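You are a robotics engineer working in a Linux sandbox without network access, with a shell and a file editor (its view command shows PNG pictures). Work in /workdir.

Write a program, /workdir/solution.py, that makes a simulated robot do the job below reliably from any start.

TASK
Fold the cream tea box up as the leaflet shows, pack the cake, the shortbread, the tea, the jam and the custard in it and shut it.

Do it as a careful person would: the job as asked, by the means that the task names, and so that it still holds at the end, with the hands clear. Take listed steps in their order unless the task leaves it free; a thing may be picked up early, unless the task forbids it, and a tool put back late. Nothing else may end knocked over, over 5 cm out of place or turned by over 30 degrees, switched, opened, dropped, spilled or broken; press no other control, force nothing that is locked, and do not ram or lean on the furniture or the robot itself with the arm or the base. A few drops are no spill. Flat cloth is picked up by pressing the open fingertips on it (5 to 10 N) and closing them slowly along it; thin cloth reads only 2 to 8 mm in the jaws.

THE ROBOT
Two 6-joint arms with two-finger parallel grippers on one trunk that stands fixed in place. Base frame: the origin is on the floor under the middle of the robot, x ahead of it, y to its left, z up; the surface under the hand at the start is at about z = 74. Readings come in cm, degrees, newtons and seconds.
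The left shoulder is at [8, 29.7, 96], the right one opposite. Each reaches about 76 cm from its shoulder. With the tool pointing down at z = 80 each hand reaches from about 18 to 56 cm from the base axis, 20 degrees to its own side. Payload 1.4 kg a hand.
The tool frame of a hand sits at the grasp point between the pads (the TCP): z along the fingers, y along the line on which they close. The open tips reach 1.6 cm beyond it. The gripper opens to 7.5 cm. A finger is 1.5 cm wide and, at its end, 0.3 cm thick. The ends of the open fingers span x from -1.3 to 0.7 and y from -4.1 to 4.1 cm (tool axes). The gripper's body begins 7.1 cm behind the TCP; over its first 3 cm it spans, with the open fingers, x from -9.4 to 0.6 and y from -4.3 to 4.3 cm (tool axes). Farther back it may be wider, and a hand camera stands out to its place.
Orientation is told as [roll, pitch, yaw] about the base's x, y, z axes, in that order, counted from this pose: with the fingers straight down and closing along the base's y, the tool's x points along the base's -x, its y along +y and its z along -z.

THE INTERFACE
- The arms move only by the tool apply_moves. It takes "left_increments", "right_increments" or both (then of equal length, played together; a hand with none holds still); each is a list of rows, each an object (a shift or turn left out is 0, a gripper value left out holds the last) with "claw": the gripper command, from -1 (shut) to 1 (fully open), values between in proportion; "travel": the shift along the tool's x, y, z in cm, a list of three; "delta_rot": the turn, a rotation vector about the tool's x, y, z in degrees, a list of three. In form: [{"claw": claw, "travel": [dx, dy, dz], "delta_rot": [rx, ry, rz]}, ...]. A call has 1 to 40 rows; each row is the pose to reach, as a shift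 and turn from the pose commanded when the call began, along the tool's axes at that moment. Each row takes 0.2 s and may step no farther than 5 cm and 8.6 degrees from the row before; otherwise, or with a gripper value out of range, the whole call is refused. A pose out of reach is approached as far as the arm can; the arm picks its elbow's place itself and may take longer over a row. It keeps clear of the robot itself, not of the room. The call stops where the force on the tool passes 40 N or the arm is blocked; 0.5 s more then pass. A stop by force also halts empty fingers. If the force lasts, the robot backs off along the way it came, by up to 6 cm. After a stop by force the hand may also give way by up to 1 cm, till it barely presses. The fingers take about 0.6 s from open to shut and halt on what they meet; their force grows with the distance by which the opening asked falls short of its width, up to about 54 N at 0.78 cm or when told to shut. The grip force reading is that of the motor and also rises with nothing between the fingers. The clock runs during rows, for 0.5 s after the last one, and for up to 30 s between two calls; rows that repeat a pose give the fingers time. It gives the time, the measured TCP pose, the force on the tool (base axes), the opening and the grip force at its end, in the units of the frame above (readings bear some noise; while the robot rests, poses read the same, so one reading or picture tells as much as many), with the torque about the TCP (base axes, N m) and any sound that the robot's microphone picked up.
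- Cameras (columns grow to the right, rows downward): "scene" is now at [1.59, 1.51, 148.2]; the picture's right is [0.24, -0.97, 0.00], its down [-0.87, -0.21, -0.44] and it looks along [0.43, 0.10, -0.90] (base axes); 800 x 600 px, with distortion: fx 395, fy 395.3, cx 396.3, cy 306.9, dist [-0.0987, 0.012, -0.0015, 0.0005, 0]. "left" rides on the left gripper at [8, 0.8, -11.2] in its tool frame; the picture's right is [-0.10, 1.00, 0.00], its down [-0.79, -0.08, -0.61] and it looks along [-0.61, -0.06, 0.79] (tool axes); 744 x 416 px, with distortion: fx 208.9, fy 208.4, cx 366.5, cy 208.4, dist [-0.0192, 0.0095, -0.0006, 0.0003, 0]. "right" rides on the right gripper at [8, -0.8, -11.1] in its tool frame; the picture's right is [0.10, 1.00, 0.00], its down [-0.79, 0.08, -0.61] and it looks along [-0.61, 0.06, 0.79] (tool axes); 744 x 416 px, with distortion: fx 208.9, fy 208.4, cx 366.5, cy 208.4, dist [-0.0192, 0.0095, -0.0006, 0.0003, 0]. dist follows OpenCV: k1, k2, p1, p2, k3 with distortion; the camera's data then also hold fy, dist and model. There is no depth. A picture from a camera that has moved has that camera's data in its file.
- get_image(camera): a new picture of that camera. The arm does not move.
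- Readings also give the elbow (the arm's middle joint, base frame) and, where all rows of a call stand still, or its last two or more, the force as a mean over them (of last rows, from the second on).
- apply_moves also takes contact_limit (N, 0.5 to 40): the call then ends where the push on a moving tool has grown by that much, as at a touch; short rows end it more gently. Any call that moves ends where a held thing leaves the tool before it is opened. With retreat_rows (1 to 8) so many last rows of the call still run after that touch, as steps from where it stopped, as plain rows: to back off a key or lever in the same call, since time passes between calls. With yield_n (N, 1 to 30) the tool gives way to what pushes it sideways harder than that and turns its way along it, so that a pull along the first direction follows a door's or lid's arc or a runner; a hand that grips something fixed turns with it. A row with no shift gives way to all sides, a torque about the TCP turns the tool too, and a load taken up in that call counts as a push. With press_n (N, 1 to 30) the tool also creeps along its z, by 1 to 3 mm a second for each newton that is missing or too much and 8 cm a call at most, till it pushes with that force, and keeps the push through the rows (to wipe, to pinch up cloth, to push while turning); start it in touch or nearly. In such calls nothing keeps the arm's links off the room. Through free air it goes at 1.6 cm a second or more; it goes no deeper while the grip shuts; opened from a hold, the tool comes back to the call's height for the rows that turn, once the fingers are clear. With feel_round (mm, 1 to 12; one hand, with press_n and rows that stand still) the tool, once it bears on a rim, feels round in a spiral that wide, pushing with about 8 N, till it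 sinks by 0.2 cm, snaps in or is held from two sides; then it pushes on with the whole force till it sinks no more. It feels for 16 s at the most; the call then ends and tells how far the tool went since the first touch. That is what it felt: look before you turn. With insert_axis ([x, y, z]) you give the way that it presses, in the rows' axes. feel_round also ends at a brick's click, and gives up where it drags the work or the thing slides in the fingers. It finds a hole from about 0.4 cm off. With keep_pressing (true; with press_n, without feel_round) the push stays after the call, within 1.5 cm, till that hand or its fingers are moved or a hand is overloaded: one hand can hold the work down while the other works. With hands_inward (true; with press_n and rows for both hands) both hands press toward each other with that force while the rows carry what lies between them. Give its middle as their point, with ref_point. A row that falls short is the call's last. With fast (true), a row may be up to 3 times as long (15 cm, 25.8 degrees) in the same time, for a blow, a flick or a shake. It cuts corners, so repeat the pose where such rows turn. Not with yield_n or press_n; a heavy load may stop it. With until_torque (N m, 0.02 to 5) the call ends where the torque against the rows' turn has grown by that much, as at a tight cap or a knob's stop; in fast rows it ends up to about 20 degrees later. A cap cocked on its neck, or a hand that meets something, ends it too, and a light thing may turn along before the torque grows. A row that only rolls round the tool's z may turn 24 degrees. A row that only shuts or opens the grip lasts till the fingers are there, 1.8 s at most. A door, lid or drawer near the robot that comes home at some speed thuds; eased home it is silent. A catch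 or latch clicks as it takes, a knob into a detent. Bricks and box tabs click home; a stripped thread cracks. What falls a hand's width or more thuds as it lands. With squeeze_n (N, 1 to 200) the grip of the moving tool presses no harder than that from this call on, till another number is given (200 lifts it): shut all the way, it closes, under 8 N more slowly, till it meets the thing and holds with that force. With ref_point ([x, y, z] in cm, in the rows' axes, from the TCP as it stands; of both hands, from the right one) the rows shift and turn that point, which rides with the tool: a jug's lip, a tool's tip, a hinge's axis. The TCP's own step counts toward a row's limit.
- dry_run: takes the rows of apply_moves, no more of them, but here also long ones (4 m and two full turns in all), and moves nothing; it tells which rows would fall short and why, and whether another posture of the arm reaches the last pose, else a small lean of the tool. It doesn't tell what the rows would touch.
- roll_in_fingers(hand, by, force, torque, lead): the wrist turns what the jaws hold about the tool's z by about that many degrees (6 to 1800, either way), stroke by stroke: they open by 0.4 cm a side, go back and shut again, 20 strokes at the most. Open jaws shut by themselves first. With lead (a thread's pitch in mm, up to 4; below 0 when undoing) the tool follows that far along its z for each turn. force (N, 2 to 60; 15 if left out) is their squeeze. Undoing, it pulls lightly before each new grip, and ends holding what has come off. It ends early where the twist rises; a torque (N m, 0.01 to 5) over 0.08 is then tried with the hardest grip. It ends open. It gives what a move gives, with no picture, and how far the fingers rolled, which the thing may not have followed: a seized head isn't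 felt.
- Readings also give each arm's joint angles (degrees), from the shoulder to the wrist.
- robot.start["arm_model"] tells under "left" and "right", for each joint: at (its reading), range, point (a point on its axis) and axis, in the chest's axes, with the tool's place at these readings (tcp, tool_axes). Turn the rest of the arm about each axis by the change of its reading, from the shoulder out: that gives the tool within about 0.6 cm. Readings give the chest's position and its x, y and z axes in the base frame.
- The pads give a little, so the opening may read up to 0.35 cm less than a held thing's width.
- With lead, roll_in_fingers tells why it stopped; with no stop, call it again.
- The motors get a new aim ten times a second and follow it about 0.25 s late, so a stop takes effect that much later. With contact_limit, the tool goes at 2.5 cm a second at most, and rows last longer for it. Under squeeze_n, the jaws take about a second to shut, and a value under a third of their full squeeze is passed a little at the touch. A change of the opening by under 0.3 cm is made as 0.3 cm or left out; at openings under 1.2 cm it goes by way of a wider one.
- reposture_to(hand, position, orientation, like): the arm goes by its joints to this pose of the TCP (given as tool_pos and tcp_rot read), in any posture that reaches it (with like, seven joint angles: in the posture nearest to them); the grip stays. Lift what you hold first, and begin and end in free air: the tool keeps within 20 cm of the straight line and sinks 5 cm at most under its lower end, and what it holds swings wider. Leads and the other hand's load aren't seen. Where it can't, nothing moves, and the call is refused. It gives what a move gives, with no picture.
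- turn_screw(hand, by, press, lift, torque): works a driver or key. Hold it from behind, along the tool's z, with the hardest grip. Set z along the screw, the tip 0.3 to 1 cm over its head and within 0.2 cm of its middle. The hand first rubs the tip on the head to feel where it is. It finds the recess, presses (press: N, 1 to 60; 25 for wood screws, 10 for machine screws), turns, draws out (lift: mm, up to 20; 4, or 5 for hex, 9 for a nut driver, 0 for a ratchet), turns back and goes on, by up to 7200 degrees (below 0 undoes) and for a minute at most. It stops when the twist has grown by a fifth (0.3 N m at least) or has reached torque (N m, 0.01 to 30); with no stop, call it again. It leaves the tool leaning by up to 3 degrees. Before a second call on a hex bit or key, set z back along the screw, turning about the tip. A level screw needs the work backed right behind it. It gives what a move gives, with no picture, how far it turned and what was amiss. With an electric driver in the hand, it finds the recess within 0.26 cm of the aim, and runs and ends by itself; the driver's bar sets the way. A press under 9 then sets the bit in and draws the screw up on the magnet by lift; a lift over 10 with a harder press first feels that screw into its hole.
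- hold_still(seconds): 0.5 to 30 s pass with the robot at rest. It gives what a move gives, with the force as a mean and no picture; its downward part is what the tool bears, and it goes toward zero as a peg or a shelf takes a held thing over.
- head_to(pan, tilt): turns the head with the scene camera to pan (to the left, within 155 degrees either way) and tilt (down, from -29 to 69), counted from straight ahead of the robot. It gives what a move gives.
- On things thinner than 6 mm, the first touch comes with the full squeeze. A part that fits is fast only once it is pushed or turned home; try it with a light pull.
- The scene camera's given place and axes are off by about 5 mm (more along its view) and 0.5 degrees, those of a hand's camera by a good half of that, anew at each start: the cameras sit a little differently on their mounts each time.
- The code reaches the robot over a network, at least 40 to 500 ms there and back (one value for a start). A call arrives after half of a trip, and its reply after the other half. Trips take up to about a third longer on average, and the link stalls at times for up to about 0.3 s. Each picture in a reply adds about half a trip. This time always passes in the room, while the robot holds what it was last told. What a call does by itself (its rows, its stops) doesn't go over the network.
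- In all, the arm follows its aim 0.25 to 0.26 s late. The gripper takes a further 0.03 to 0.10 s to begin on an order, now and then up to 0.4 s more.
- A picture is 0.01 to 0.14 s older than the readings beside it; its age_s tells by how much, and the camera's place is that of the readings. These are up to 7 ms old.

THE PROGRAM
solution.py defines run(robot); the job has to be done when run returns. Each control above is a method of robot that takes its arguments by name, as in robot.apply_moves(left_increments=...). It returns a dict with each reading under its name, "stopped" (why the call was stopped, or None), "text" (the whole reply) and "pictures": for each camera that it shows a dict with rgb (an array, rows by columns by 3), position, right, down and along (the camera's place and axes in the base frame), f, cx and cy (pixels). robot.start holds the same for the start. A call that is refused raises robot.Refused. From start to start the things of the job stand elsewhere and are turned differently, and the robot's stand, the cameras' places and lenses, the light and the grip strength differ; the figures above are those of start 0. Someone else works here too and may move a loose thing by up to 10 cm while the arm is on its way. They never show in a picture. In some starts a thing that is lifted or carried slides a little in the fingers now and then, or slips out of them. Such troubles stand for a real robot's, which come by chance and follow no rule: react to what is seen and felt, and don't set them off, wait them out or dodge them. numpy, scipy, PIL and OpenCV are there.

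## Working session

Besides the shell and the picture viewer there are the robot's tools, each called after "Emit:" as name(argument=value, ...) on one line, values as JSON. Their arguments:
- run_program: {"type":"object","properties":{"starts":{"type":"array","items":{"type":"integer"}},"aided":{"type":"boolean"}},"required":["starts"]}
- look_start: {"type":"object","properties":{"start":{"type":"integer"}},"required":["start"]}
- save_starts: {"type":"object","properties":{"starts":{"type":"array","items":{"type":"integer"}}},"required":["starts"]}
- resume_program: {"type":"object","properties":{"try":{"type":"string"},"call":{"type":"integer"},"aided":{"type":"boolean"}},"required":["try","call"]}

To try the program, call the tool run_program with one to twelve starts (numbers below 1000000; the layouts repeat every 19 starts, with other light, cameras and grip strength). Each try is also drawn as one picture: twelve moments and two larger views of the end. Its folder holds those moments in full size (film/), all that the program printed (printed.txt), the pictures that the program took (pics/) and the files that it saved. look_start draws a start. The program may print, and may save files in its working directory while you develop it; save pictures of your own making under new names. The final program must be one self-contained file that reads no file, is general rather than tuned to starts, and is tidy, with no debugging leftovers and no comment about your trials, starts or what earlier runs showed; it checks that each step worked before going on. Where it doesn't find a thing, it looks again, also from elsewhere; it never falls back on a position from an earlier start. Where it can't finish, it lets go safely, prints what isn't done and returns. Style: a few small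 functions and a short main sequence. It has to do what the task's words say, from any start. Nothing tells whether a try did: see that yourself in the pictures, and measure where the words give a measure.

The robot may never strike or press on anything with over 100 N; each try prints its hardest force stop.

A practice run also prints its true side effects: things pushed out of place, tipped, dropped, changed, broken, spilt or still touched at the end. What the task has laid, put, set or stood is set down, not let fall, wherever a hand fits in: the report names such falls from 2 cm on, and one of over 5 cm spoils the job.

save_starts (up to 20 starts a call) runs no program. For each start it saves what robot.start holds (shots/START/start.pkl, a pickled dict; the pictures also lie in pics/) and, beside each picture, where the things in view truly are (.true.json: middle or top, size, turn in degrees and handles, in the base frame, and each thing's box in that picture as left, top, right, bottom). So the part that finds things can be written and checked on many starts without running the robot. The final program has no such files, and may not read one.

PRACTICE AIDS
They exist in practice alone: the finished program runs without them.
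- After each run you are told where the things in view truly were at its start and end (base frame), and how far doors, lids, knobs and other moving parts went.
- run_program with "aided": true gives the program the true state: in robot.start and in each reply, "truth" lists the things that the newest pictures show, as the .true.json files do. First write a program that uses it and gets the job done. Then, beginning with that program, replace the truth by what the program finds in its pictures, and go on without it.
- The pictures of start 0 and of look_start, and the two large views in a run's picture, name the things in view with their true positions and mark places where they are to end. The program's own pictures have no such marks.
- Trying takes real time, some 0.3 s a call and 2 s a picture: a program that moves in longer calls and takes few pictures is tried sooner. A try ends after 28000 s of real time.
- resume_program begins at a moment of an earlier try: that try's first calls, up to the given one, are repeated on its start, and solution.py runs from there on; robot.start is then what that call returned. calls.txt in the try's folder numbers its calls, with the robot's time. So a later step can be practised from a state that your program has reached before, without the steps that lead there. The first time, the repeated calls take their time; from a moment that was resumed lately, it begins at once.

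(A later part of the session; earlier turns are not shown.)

View /workdir/v/a.png

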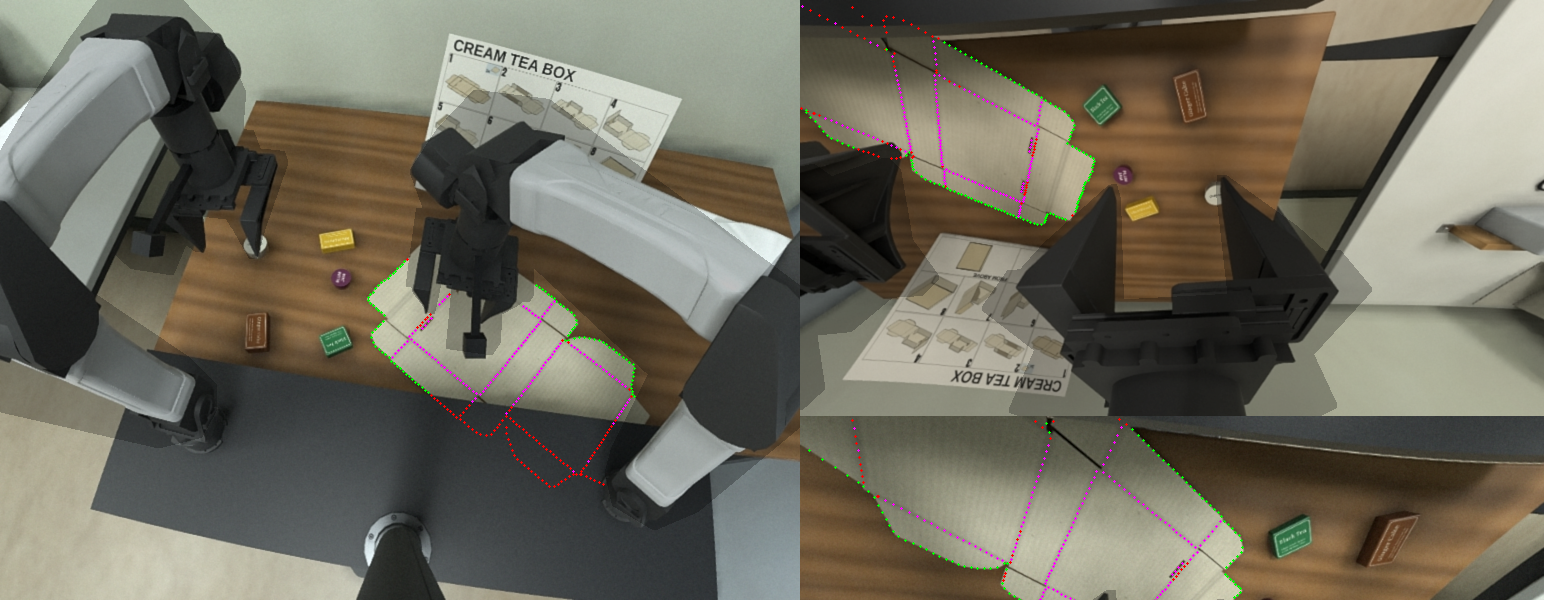

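```bash
cd /workdir; ls -la . src runs; wc -l src/*.py kin.py lib2.py solution.py; cat src/a_geo.py
```

```text
.:
total 132
drwxr-xr-x  8 agent agent  4096 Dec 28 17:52 .
drwxr-xr-x 22 root  root   4096 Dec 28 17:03 ..
-rw-r--r--  1 agent agent   803 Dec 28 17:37 an1.py
-rw-r--r--  1 agent agent  1623 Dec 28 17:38 an2.py
-rw-r--r--  1 agent agent   695 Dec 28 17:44 an3.py
-rw-r--r--  1 agent agent  1252 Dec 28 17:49 an4.py
-rw-r--r--  1 agent agent  1266 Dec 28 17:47 dv.py
-rw-r--r--  1 agent agent  4212 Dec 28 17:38 flat.py
-rw-r--r--  1 agent agent  1194 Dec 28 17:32 geo0.py
-rw-r--r--  1 agent agent  1537 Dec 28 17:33 kin.py
-rw-r--r--  1 agent agent  1372 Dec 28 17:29 lib0.py
-rw-r--r--  1 agent agent  1479 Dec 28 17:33 lib1.py
-rw-r--r--  1 agent agent  4731 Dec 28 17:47 lib2.py
-rw-r--r--  1 agent agent 26725 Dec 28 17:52 m.py
drwxr-xr-x  2 agent agent  4096 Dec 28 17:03 pics
drwxr-xr-x  9 agent agent  4096 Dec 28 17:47 runs
-rw-r--r--  1 agent agent   740 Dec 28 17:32 sheet.py
drwxr-xr-x 21 agent agent  4096 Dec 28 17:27 shots
-rw-r--r--  1 agent agent  7584 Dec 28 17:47 solution.py
drwxr-xr-x  2 agent agent  4096 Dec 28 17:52 src
drwxr-xr-x  3 agent agent  4096 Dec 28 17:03 start0
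-rw-r--r--  1 agent agent   829 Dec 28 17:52 t1.py
-rw-r--r--  1 agent agent  1390 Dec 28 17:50 tips0.py
drwxr-xr-x  2 agent agent  4096 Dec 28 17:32 v

runs:
total 36
drwxr-xr-x 9 agent agent 4096 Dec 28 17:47 .
drwxr-xr-x 8 agent agent 4096 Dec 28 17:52 ..
drwxr-xr-x 4 agent agent 4096 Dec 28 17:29 002_start6
drwxr-xr-x 4 agent agent 4096 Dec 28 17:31 003_start6
drwxr-xr-x 4 agent agent 4096 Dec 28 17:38 004_start12
drwxr-xr-x 4 agent agent 4096 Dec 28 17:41 005_start12
drwxr-xr-x 4 agent agent 4096 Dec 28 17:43 006_start12
drwxr-xr-x 4 agent agent 4096 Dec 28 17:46 007_start12
drwxr-xr-x 4 agent agent 4096 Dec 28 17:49 008_start12

src:
total 44
drwxr-xr-x 2 agent agent  4096 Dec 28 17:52 .
drwxr-xr-x 8 agent agent  4096 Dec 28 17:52 ..
-rw-r--r-- 1 agent agent  8865 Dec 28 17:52 a_geo.py
-rw-r--r-- 1 agent agent 17234 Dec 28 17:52 b_see.py
-rw-r--r-- 1 agent agent   626 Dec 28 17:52 dbg.py
  192 src/a_geo.py
  318 src/b_see.py
   12 src/dbg.py
   31 kin.py
   74 lib2.py
  129 solution.py
  756 total
"""Folds the cream tea box, packs it and shuts it.

Lengths are in cm. The box's own frame has its origin on the table under the middle of the
floor panel, with X toward the box's left side, Y toward its front wall and Z up.
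"""
import cv2
import numpy as np
from scipy.spatial.transform import Rotation

TABLE = 74.0
CARD = 0.3
X_AXIS, Y_AXIS, Z_AXIS = np.eye(3)


class GiveUp(Exception):
    """A step can't be done."""


# ---------------------------------------------------------------- geometry

def unit(v):
    v = np.asarray(v, float)
    return v / np.linalg.norm(v, axis=-1, keepdims=True)


def turn(rotvec):
    """The rotation matrix of a rotation vector in radians."""
    angle = np.sqrt(rotvec[0] ** 2 + rotvec[1] ** 2 + rotvec[2] ** 2)
    if angle < 1e-9:
        return np.eye(3)
    x, y, z = np.asarray(rotvec) / angle
    k = np.array([[0, -z, y], [z, 0, -x], [-y, x, 0]])
    return np.eye(3) + np.sin(angle) * k + (1 - np.cos(angle)) * k @ k


def spin(axis, degrees):
    return turn(np.asarray(axis, float) * np.radians(degrees))


def rotvec_of(matrix):
    return Rotation.from_matrix(matrix).as_rotvec()


def frame(z, x):
    """Tool axes with the fingers along z and the camera's side as near to x as can be."""
    z = unit(z)
    x = unit(x - z * np.dot(x, z))
    return np.c_[x, np.cross(z, x), z]


def tool_axes(roll_pitch_yaw):
    return Rotation.from_euler('xyz', roll_pitch_yaw, degrees=True).as_matrix() @ np.diag([-1., 1, -1])


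class Chain:
    """One arm's kinematics."""
    JOINTS = [0, 1, 3, 4, 5, 6]

    def __init__(self, start, side):
        model, chest = start['arm_model'][side], np.round(start['chest position'], 1)
        self.home = np.radians(model['at'])[self.JOINTS]
        self.low, self.high = np.radians(model['range'])[self.JOINTS].T
        self.points = np.array(model['point'])[self.JOINTS] + chest
        self.axes = unit(np.array(model['axis'])[self.JOINTS])
        self.tcp = np.array(model['tcp']) + chest
        self.tool = Rotation.from_matrix(np.array(model['tool_axes']).T).as_matrix()

    def forward(self, q):
        """The TCP, the tool's axes, and a point on and the axis of each joint."""
        rot, shift, points, axes = np.eye(3), np.zeros(3), [], []
        for point, axis, angle in zip(self.points, self.axes, q - self.home):
            points.append(rot @ point + shift)
            axes.append(rot @ axis)
            rot = rot @ turn(axis * angle)
            shift = points[-1] - rot @ point
        return rot @ self.tcp + shift, rot @ self.tool, np.array(points), np.array(axes)

    def inverse(self, pos, rot, q):
        """The joint angles near q for a pose of the TCP, and by how much they miss it."""
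        for _ in range(40):
            tcp, tool, points, axes = self.forward(q)
            error = np.r_[pos - tcp, 20 * rotvec_of(rot @ tool.T)]
            if np.abs(error).max() < 0.005:
                break
            jac = np.c_[np.cross(axes, tcp - points), 20 * axes].T
            step = np.linalg.solve(jac.T @ jac + 0.05 * np.eye(6), jac.T @ error)
            q = np.clip(q + step * min(1, 0.4 / np.abs(step).max()), self.low, self.high)
        return q, np.abs(error).max()


def block(xs, ys, zs):
    return np.array([(x, y, z) for x in xs for y in ys for z in zs], float)


def hand_shape(opening):
    """The corners of the hand's convex parts, in tool axes."""
    parts = []
    for sign in (1, -1):
        blade = np.vstack([block((-0.6, 0.6), (0, 0.3), [1.6]), block((-3.4, 0.6), (0, 1.4), [-1.6]),
                           block((-5.6, 0.6), (0, 2.6), [-3.8]), block((-5.6, 0.6), (0, 3.0), [-5.5])])
        root = np.vstack([block((-9.4, 0.6), (0, 3.6), (-7.1, -5.4)), block([-5.6], (0, 2.6), [-3.8])])
        parts += [(part + [0, opening / 2, 0]) * [1, sign, 1] for part in (blade, root)]
    return parts + [block((-9.4, 0.6), (-4.3, 4.3), (-10.1, -7.1)), block((-7.6, -1.4), (-3, 3), (-20, -10.1)),
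                    block((-1.4, 10), (-2.2, 2.2), (-14.2, -10.6))]


# ---------------------------------------------------------------- the blank

def both_halves(half):
    return half + [(-x, y) for x, y in half[::-1]]


def blank_panels():
    """For each panel: its parent, a point on its crease, the way out from there, its outline."""
    panels = {
        'floor': (None, (0, 0), (0, 0), both_halves([(9.65, -8.15), (9.65, 8.15)])),
        'front': ('floor', (0, 8.15), (0, 1), both_halves([(9.65, 8.15), (9.7, 13.46)])),
        'top': ('front', (0, 13.46), (0, 1), both_halves([(9.4, 13.46), (9.4, 14.13)])),
        'inner': ('top', (0, 14.13), (0, 1), both_halves(
            [(9.35, 14.13), (9.1, 19.1), (6.9, 19.1), (6.8, 19.4), (3.6, 19.4), (3.5, 19.1)])),
        'back': ('floor', (0, -8.15), (0, -1), both_halves([(9.6, -8.15), (9.6, -13.46)])),
        'lid': ('back', (0, -13.46), (0, -1), both_halves([(9.2, -13.46), (9.2, -28.76)])),
        'flap': ('lid', (0, -28.76), (0, -1), both_halves([(8.75, -28.76), (7.55, -33.25)]))}
    side = [(9.65, -7.82), (14.97, -7.82), (14.97, 7.82), (9.65, 7.82)]
    ear = [(9.95, 7.82), (14.8, 7.82), (14.8, 11.9), (13.75, 13.65), (9.95, 13.65)]
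    wing = [(9.2, -14.1), (10.2, -14.4), (11.2, -15.2), (12.4, -16.7), (13.7, -19.1), (13.7, -26.4), (9.2, -28.1)]
    for s, name in ((1, 'left'), (-1, 'right')):
        panels[name + ' side'] = ('floor', (s * 9.65, 0), (s, 0), np.array(side) * [s, 1])
        panels[name + ' front ear'] = (name + ' side', (0, 7.82), (0, 1), np.array(ear) * [s, 1])
        panels[name + ' back ear'] = (name + ' side', (0, -7.82), (0, -1), np.array(ear) * [s, -1])
        panels[name + ' wing'] = ('lid', (s * 9.2, 0), (s, 0), np.array(wing) * [s, 1])
    return panels


class Blank:
    """The card as hinged panels, with the edges and lines that a camera can see on it."""
    PANELS = blank_panels()
    NAMES = list(PANELS)
    SCALE, CORNER = 20, np.array([-18, -36])

    def __init__(self):
        self.labels = np.full((58 * self.SCALE, 36 * self.SCALE), -1, np.int16)
        self.moved_by = np.eye(len(self.NAMES), dtype=bool)
        edges = []
        lines = [(0, (s * 3.7, 7.45), (s * 7.0, 7.45)) for s in (1, -1)]
        for i, (parent, point, out, outline) in enumerate(self.PANELS.values()):
            outline = np.array(outline, float)
            cv2.fillPoly(self.labels, [np.int32((outline - self.CORNER) * self.SCALE)], i)
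            edges += [(i, a, b) for a, b in zip(outline, np.roll(outline, -1, 0))]
            if parent:
                self.moved_by[i] |= self.moved_by[self.NAMES.index(parent)]
                if self.NAMES[i] not in ('top', 'inner'):
                    lines.append((i, *outline[np.abs((outline - point) @ out) < 0.01]))
        samples = [(i, is_line, *point, *unit(np.subtract(b, a)))
                   for is_line, group in enumerate((edges, lines)) for i, a, b in group
                   for point in self.along(np.array(a), np.array(b))]
        samples = np.array(samples)
        self.panel, self.is_line = samples[:, 0].astype(int), samples[:, 1] > 0
        self.point, self.tangent = (np.c_[samples[:, k:k + 2], np.zeros(len(samples))] for k in (2, 4))

    @staticmethod
    def along(a, b):
        count = int(np.linalg.norm(b - a) / 0.7)
        return [a + (b - a) * (k + 0.5) / count for k in range(count)]

    def place(self, pose, angles):
        """Each panel's rotation and shift from the flat drawing, and its crease's point and axis."""
        rots, shifts = [turn(Z_AXIS * pose[2])], [np.array([pose[0], pose[1], TABLE + CARD / 2])]
        pivots, axes = [shifts[0]], [Z_AXIS]
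        for (parent, point, out, _), angle in zip(list(self.PANELS.values())[1:], angles):
            k, point, axis = self.NAMES.index(parent), np.array([*point, 0]), np.array([out[1], -out[0], 0])
            pivots.append(rots[k] @ point + shifts[k])
            axes.append(rots[k] @ axis)
            rots.append(rots[k] @ turn(axis * angle))
            shifts.append(pivots[-1] - rots[-1] @ point)
        return np.array(rots), np.array(shifts), np.array(pivots), np.array(axes)

    def label_at(self, flat):
        cells = np.clip((flat - self.CORNER) * self.SCALE, 0, np.array(self.labels.shape[::-1]) - 1).astype(int)
        return self.labels[cells[..., 1], cells[..., 0]]

    def cast(self, rots, shifts, eye, rays):
        """The first panel on each ray (-1 for none), and how far away it is."""
        starts = np.einsum('pji,pj->pi', rots, eye - shifts)[:, None]
        rays = rays @ rots
        far = -starts[..., 2] / np.where(np.abs(rays[..., 2]) < 1e-6, 1e-6, rays[..., 2])
        labels = self.label_at(starts[..., :2] + rays[..., :2] * far[..., None])
        far[(labels != np.arange(len(rots))[:, None]) | (far < 0)] = np.inf
        return np.where(np.isfinite(far.min(0)), far.argmin(0), -1), far.min(0)


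BLANK = Blank()
```

```bash
cd /workdir; cat src/b_see.py; cat src/dbg.py; cat t1.py
```

```text
# ---------------------------------------------------------------- cameras

class Camera:
    """A picture with its camera's lens and place."""

    def __init__(self, picture):
        self.rgb = picture['rgb']
        self.smooth = cv2.GaussianBlur(self.rgb.astype(np.float32), (0, 0), 0.6) + 4
        self.lens = np.array([[picture['f'], 0, picture['cx']], [0, picture['fy'], picture['cy']], [0, 0, 1]])
        self.dist = np.array(picture['dist'], float)
        self.eye = np.array(picture['position'], float)
        self.rot = Rotation.from_matrix(np.c_[picture['right'], picture['down'], picture['along']]).as_matrix()

    def project(self, points):
        """Pixels of points; those far outside the view get -1000."""
        local = (points - self.eye) @ self.rot
        x, y = (local[..., k] / np.maximum(local[..., 2], 0.01) for k in (0, 1))
        (k1, k2, p1, p2, _), r2 = self.dist, x * x + y * y
        gain = 1 + k1 * r2 + k2 * r2 * r2
        uv = np.stack([x * gain + 2 * p1 * x * y + p2 * (r2 + 2 * x * x),
                       y * gain + 2 * p2 * x * y + p1 * (r2 + 2 * y * y)], -1)
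        uv = uv * np.diag(self.lens)[:2] + self.lens[:2, 2]
        return np.where((r2 < 1.5 * (self.lens[0, 2] ** 2 + self.lens[1, 2] ** 2) / self.lens[0, 0] ** 2)[..., None],
                        uv, -1000)

    def rays(self, uv):
        flat = cv2.undistortPoints(np.asarray(uv, float).reshape(-1, 1, 2), self.lens, self.dist)[:, 0]
        return unit(np.c_[flat, np.ones(len(flat))]) @ self.rot.T

    def sample(self, image, uv, outside=0):
        uv = uv.astype(np.float32)
        return cv2.remap(image, uv[..., 0], uv[..., 1], cv2.INTER_LINEAR, borderValue=(outside,) * 3)

    def outline(self, corners):
        """The convex hull in the picture of the part of a convex body that is in view."""
        middle = corners.mean(0)
        points = np.vstack([corners + (other - corners) * k for other in (middle, corners[::-1]) for k in (0, .25, .5)])
        uv = self.project(points)
        uv = uv[uv[:, 0] > -999]
        return cv2.convexHull(np.int32(uv)) if len(uv) > 2 else None


def window_mean(values, low, high):
    """Along axis 1, for each index, the mean of the values from low to high after it."""
    sums = np.cumsum(values, 1)
    index = np.arange(values.shape[1])
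    last = values.shape[1] - 1
    return (sums[:, np.clip(index + high, 0, last)] - sums[:, np.clip(index + low - 1, 0, last)]) / (high - low + 1)


class Edges:
    """The box's edges as one camera should see them, and where they are found in its picture."""
    OUTLINE, FOLD, LINE = range(3)

    def __init__(self, camera, free, placed):
        self.camera, self.free = camera, free
        rots, shifts = placed[:2]
        rot = rots[BLANK.panel]
        points = np.einsum('nij,nj->ni', rot, BLANK.point) + shifts[BLANK.panel]
        tangent, normal = np.einsum('nij,nj->ni', rot, BLANK.tangent), rot[:, :, 2]
        sight, distance = unit(points - camera.eye), np.linalg.norm(points - camera.eye, axis=1)
        across = unit(np.cross(sight, tangent))
        aside = across * (3 * distance / camera.lens[0, 0] + 0.1)[:, None]
        (left, left_far), (right, right_far), (_, far) = (
            BLANK.cast(rots, shifts, camera.eye, unit(points + k * aside - camera.eye)) for k in (-1, 1, 0))
        flip = (right == BLANK.panel) & (left != BLANK.panel) | (left < 0)
        across[flip] *= -1
        inside, outside = np.where(flip, right, left), np.where(flip, left, right)
        bend = np.abs((rots[inside, :, 2] * rots[outside, :, 2]).sum(1))
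        facing = -(sight * normal).sum(1)
        self.kind = np.where(BLANK.is_line, self.LINE, np.where(outside < 0, self.OUTLINE, self.FOLD))
        good = np.choose(self.kind, [inside >= 0, bend < 0.85, (outside >= 0) & (bend > 0.97) & (facing > 0.3)])
        good &= (far > distance - 0.5) & (np.minimum(left_far, right_far) > distance - 2.5)
        face = np.choose(self.kind, [np.sign((across * normal).sum(1)), np.sign(facing), np.sign(facing)])
        points = points + normal * face[:, None] * CARD / 2
        uv = camera.project(points)
        along = camera.project(points + 0.01 * tangent) - uv
        good &= (camera.sample(free, uv[None])[0] > 0.99) & (np.linalg.norm(along, axis=1) > 0.01)
        self.kind, self.panel, self.points, self.uv = self.kind[good], BLANK.panel[good], points[good], uv[good]
        self.along = along[good] * 100
        self.normal = unit(self.along[:, ::-1] * [1, -1])
        slopes = np.stack([((camera.project(self.points + 0.01 * axis) - self.uv) * self.normal).sum(1) * 100
                           for axis in np.eye(3)], 1)
        sign = np.sign((slopes * across[good]).sum(1))[:, None]
        self.normal, self.slopes = self.normal * sign, slopes * sign
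        self.scale = np.linalg.norm(np.cross(self.slopes, normal[good]), axis=1)

    def scores(self, reach):
        """Offsets across each edge in pixels, and how well the picture shows that edge there."""
        offsets = np.arange(-reach - 7, reach + 7.1, 0.5)
        uv = self.uv[:, None] + offsets[None, :, None] * self.normal[:, None]
        colour = sum(self.camera.sample(self.camera.smooth, uv + k * self.along[:, None], 1)
                     for k in (-0.2, 0, 0.2)) / 3
        free = self.camera.sample(self.free, uv)
        light, tint = colour[..., 2], np.log(colour[..., 0] / colour[..., 2])
        before, after = window_mean(light, -4, -1), window_mean(light, 1, 4)
        step = (before - after) / np.maximum(window_mean(light, -8, 8), 5)
        wood = window_mean(tint, 2, 6) - window_mean(tint, -6, -2)
        outline = step * np.clip(wood / 0.2, 0.15, 1) / 0.25
        valleys = []
        for half in (2, 4):
            core = np.maximum(window_mean(light, -half // 2, half // 2), 5)
            sides = np.stack([window_mean(light, -3 * half, -2 * half), window_mean(light, 2 * half, 3 * half)])
            valleys.append((0.7 * sides.min(0) + 0.3 * sides.max(0)) / core - 1)
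        line = np.where(self.scale[:, None] > 9, valleys[1], valleys[0]) / 0.03
        score = np.choose(self.kind[:, None], [outline, np.abs(step) / 0.08, line])
        score[window_mean(free, -6, 6) < 0.99] = 0
        return offsets[14:-14], score[:, 14:-14]

    def search(self, reach):
        """For each edge its offset in pixels, found within its own reach, and the trust in that."""
        offsets, score = self.scores(int(reach.max()) + 1)
        peak = (score >= np.roll(score, 1, 1)) & (score >= np.roll(score, -1, 1))
        peak &= np.abs(offsets) <= reach[:, None]
        merit = peak * np.minimum(score, 3 + 0.05 * score) * np.exp(-(offsets / reach[:, None]) ** 2)
        rows, best = np.arange(len(score)), np.clip(merit.argmax(1), 1, len(offsets) - 2)
        low, mid, high = (score[rows, best + k] for k in (-1, 0, 1))
        found = offsets[best] + 0.25 * np.clip((high - low) / np.maximum(2 * mid - low - high, 1e-6), -1, 1)
        trust = np.clip(mid - 0.6, 0, 1) * peak[rows, best] * np.choose(self.kind, [1, 0.25, 0.4])
        return found, trust * ((self.kind == self.OUTLINE) | (reach < 12))


# ---------------------------------------------------------------- what is known of the scene

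class Belief:
    """A Kalman filter over the box's place, its creases, the cameras' mounts and the joints' errors."""
    POSE, ANGLES, HEAD = slice(0, 3), slice(3, 17), slice(17, 23)
    MOUNT = {'left': slice(23, 29), 'right': slice(29, 35)}
    OFFSET = {'left': slice(35, 41), 'right': slice(41, 47)}
    PLAY = {'left': slice(47, 53), 'right': slice(53, 59)}
    PLAY_SPREAD = np.radians([0.15, 0.15, 0.2, 0.4, 0.4, 0.4])

    def __init__(self, start):
        self.chains = {side: Chain(start, side) for side in ('left', 'right')}
        self.x = np.zeros(59)
        spread = np.r_[20, 20, 1, [0.003] * 14, 0.5, 0.5, 0.8, [0.009] * 3, [0.3, 0.3, 0.5, .005, .005, .005] * 2,
                       np.radians([1.2, 1.2, 1.5, 2.5, 2.5, 2] * 2), self.PLAY_SPREAD, self.PLAY_SPREAD]
        self.cov = np.diag(spread ** 2)
        self.readings, self.joints = start, {}
        self.note(start)

    def note(self, reply):
        """Takes in new readings. What was known of a joint's play fades as that joint turns."""
        self.readings = reply
        for side in self.chains:
            q = np.radians(reply[side + '_joint angles'])[Chain.JOINTS]
            keep = np.exp(-np.linalg.norm(q - self.joints.get(side, q)) / 0.6)
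            part, self.joints[side] = self.PLAY[side], q
            self.x[part] *= keep
            self.cov[part] *= keep
            self.cov[:, part] *= keep
            self.cov[part, part] += np.diag(self.PLAY_SPREAD ** 2 * (1 - keep ** 2))

    def loosen(self, index, spread):
        index = np.arange(len(self.x))[index]
        self.cov[index, index] += np.square(spread)

    def joint_error(self, side):
        return self.x[self.OFFSET[side]] + self.x[self.PLAY[side]]

    def arm(self, side):
        return self.chains[side].forward(self.joints[side] + self.joint_error(side))

    def placed(self):
        return BLANK.place(self.x[self.POSE], self.x[self.ANGLES])

    def box(self):
        """The box frame's origin and axes."""
        return np.array([self.x[0], self.x[1], TABLE]), turn(Z_AXIS * self.x[2])

    def angle(self, name):
        return np.degrees(self.x[2 + BLANK.NAMES.index(name)])

    def expect(self, name, degrees, spread):
        k = 2 + BLANK.NAMES.index(name)
        self.x[k], self.cov[k], self.cov[:, k] = np.radians(degrees), 0, 0
        self.cov[k, k] = np.radians(spread) ** 2

    def view(self, name, picture):
        """The camera of a picture, put where it is believed to be, with a mask of what the arms leave free."""
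        camera = Camera(picture)
        camera.name, camera.told = name, (camera.eye, camera.rot)
        if name != 'scene':
            tcp, tool = np.array(self.readings[name + '_tool_pos']), tool_axes(self.readings[name + '_tcp_rot'])
            camera.told = tool.T @ (camera.eye - tcp), tool.T @ camera.rot
        self.seat(camera)
        covered = np.zeros(camera.rgb.shape[:2], np.uint8)
        for side in self.chains:
            tcp, tool, joints, _ = self.arm(side)
            parts = [part @ tool.T + tcp for part in hand_shape(self.readings[side + '_opening'])]
            if side == name:
                parts.pop()
            else:
                ball = 4.6 * unit(block(*[(-1, 1)] * 3))
                ball = np.vstack([ball, 4.6 * np.eye(3), -4.6 * np.eye(3)]) * 1.2
                parts += [np.vstack([joints[a] + ball, joints[b] + ball]) for a, b in ((1, 2), (2, 3), (3, 4), (4, 5))]
            for hull in map(camera.outline, parts):
                if hull is not None:
                    cv2.fillConvexPoly(covered, hull, 1)
        camera.free = 1 - cv2.dilate(covered, np.ones((5, 5), np.uint8)).astype(np.float32)
        return camera

    def seat(self, camera):
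        eye, rot = camera.told
        mount = self.x[self.HEAD if camera.name == 'scene' else self.MOUNT[camera.name]]
        camera.eye, camera.rot = eye + rot @ mount[:3], rot @ turn(mount[3:])
        if camera.name != 'scene':
            tcp, tool = self.arm(camera.name)[:2]
            camera.eye, camera.rot = tcp + tool @ camera.eye, tool @ camera.rot

    def camera_jacobian(self, camera, points, slopes):
        """How fixed points' places in the picture (along the slopes) change with the state."""
        jac = np.zeros((len(points), len(self.x)))
        mount = self.HEAD if camera.name == 'scene' else self.MOUNT[camera.name]
        jac[:, mount] = -np.c_[slopes @ camera.rot, np.cross(points - camera.eye, slopes) @ camera.rot]
        if camera.name != 'scene':
            _, _, joints, axes = self.arm(camera.name)
            about = -(np.cross(points[:, None] - joints, slopes[:, None]) * axes).sum(2)
            jac[:, self.OFFSET[camera.name]] = jac[:, self.PLAY[camera.name]] = about
        return jac

    def edge_jacobian(self, edges, placed):
        jac = self.camera_jacobian(edges.camera, edges.points, edges.slopes)
        about = (np.cross(edges.points[:, None] - placed[2], edges.slopes[:, None]) * placed[3]).sum(2)
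        jac[:, :2], jac[:, 2:17] = edges.slopes[:, :2], about * BLANK.moved_by[edges.panel]
        return jac

    def fit(self, cameras):
        """Fits the state to pictures. Returns the share of the box's outline that was found."""
        prior, information, cov = self.x.copy(), np.linalg.inv(self.cov), self.cov
        for shrink in (1, 0.8, 0.5, 0.3, 0.15, 0.07, 0):
            placed, rows = self.placed(), []
            for camera in cameras:
                self.seat(camera)
                edges = Edges(camera, camera.free, placed)
                if len(edges.kind):
                    jac = self.edge_jacobian(edges, placed)
                    reach = 3 + shrink * np.minimum(2.5 * np.sqrt(((jac @ self.cov) * jac).sum(1)), 40)
                    rows.append((jac, reach, *edges.search(reach), edges.kind))
            if not rows:
                return 0
            jac, reach, found, trust, kind = (np.concatenate(part) for part in zip(*rows))
            step = np.zeros(len(prior))
            for width in (2, 1, 0.5, 0.3, 0.2, 0.2):
                weight = trust / (1 + ((found - jac @ step) / (width * reach + 0.3)) ** 2) ** 2 / 1.2 ** 2
                cov = np.linalg.inv(information + jac.T @ (jac * weight[:, None]))
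                step = cov @ (jac.T @ (weight * found) - information @ (self.x - prior))
            self.x += step
        self.cov = (cov + cov.T) / 2
        for camera in cameras:
            self.seat(camera)
        hit = (trust > 0.3) & (np.abs(found - jac @ step) < 1.5)
        return hit[kind == Edges.OUTLINE].mean() if (kind == Edges.OUTLINE).any() else 0

    def fit_fingertips(self, camera):
        """Fits a hand camera's mount to where it sees its own open fingertips against the card."""
        tcp, tool = self.arm(camera.name)[:2]
        for sign in (1, -1):
            self.seat(camera)
            point = tcp + tool @ (FINGERTIP_MARK * [1, sign, 1])
            uv = camera.project(point)
            seen = fingertip_pixel(camera, uv)
            if seen is None:
                continue
            slopes = np.stack([camera.project(point + 0.01 * axis) - uv for axis in np.eye(3)], 1) * 100
            jac = self.camera_jacobian(camera, np.array([point, point]), slopes)
            jac[:, self.OFFSET[camera.name]] = jac[:, self.PLAY[camera.name]] = 0
            gain = self.cov @ jac.T @ np.linalg.inv(jac @ self.cov @ jac.T + 0.6 ** 2 * np.eye(2))
            self.x += gain @ (seen - uv)
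            self.cov = self.cov - gain @ jac @ self.cov


FINGERTIP_MARK = np.array([0.45, 3.93, 1.35])


def fingertip_pixel(camera, near):
    """The middle of the last 20 square pixels of a dark fingertip, if it stands against an even, light ground."""
    u, v = np.round(near).astype(int)
    patch = camera.smooth[v - 18:v + 19, u - 20:u + 21, 1]
    dark, ground = np.percentile(patch, 3), np.median(patch[:20])
    if np.percentile(patch[:6], 5) < max(2 * dark, 0.8 * ground):
        return None
    cover = np.clip(((ground - patch) / (ground - dark) - 0.3) / 0.4, 0, 1)
    blobs = cv2.connectedComponents((cover > 0).astype(np.uint8))[1]
    cover *= blobs == blobs[-1, patch[-1].argmin()]
    area = cover.sum(1)
    cover *= np.clip((20 - np.cumsum(area) + area) / np.maximum(area, 1e-6), 0, 1)[:, None]
    rows, columns = np.mgrid[v - 18:v + 19, u - 20:u + 21]
    return np.array([(cover * columns).sum(), (cover * rows).sum()]) / cover.sum()


def table_map(camera, image, cell, height=TABLE + CARD):
    """A picture redrawn from above: rows run along the base's x from 0, columns along its y from -70."""
    x, y = np.mgrid[0:90:cell, -70:70:cell]
    return camera.sample(image, camera.project(np.stack([x, y, np.full(x.shape, height)], -1)))


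def find_blank(camera):
    """The flat blank's place and turn, and how well it matches (up to 1)."""
    cell = 0.5
    colour, free = table_map(camera, camera.smooth, cell) + 1, table_map(camera, camera.free, cell)
    tint, light = np.log(colour[..., 0] / colour[..., 2]), np.log(colour[..., 2])
    brown = np.percentile(tint[free > 0.5], 88)
    dark = np.median(light[(tint > brown - 0.15) & (free > 0.5)])
    wood, card = tint > brown - 0.3, (tint < brown - 0.4) & (light > dark + 0.6)
    evidence = np.pad((card * 1.0 - wood) * free, 72).astype(np.float32)
    offsets, best = np.stack(np.mgrid[-72:73, -72:73], -1) * cell, (0, None)
    for degrees in range(-180, 180, 3):
        shape = (BLANK.label_at(offsets @ spin(Z_AXIS, degrees)[:2, :2]) >= 0).astype(np.uint8)
        rim, core = (op(shape, np.ones((7, 7), np.uint8)) for op in (cv2.dilate, cv2.erode))
        pattern = (2.0 * shape - rim - 0.8 * core).astype(np.float32)
        match = cv2.matchTemplate(evidence, pattern, cv2.TM_CCORR) / np.abs(pattern).sum()
        row, column = np.unravel_index(match.argmax(), match.shape)
        if match.max() > best[0]:
            best = match.max(), np.array([row * cell, column * cell - 70, np.radians(degrees)])
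    return best[::-1]
import pickle,json,time
from PIL import Image
np.set_printoptions(suppress=True,precision=2,linewidth=170)
def overlay(b,cam,zoom=1,crop=None):
    b.seat(cam);e=Edges(cam,cam.free,b.placed());im=(cam.rgb*(0.75+.25*cam.free[...,None])).astype(np.uint8)
    im=cv2.resize(im,None,fx=zoom,fy=zoom,interpolation=cv2.INTER_CUBIC)
    if len(e.kind):
        f,t=e.search(np.full(len(e.kind),3.))
        for uv,k,ff,tt in zip(e.uv,e.kind,f,t):
            c=[(0,255,0),(0,120,255),(255,0,255)][k] if tt>.1 and abs(ff)<1.5 else (255,0,0)
            cv2.circle(im,tuple(np.round((uv+.5)*zoom-.5).astype(int)),1,c,-1)
    return im
from m import *
for n in range(19):
    s=pickle.load(open(f'shots/{n}/start.pkl','rb'));b=Belief(s);t=time.time()
    c=b.view('scene',s['pictures']['scene']);pose,m=find_blank(c)
    T=[t for t in json.load(open(f'shots/{n}/pics/000_scene.true.json'))['things'] if t['name']=='cream tea box']
    b.x[:3]=pose;b.cov[:3,:3]=np.diag([1.2,1.2,.04])**2
    t1=time.time();q=b.fit([c]);p1=b.x[:3].copy()
    cams=[b.view(k,s['pictures'][k]) for k in('left','right')]
    q2=[b.fit([k]) for k in cams]
    tr=np.r_[T[0]['centre'][:2],(T[0]['yaw'])%360-180] if T else np.zeros(3)
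    print(n,round(m,2),pose*[1,1,57.3]-tr,p1*[1,1,57.3]-tr,b.x[:3]*[1,1,57.3]-tr,np.round([q,*q2],2),np.round([t1-t,time.time()-t1],1))
    if n==4: Image.fromarray(np.hstack([overlay(b,c),np.vstack([overlay(b,k) for k in cams])[:600]])).save('v/a.png')
```

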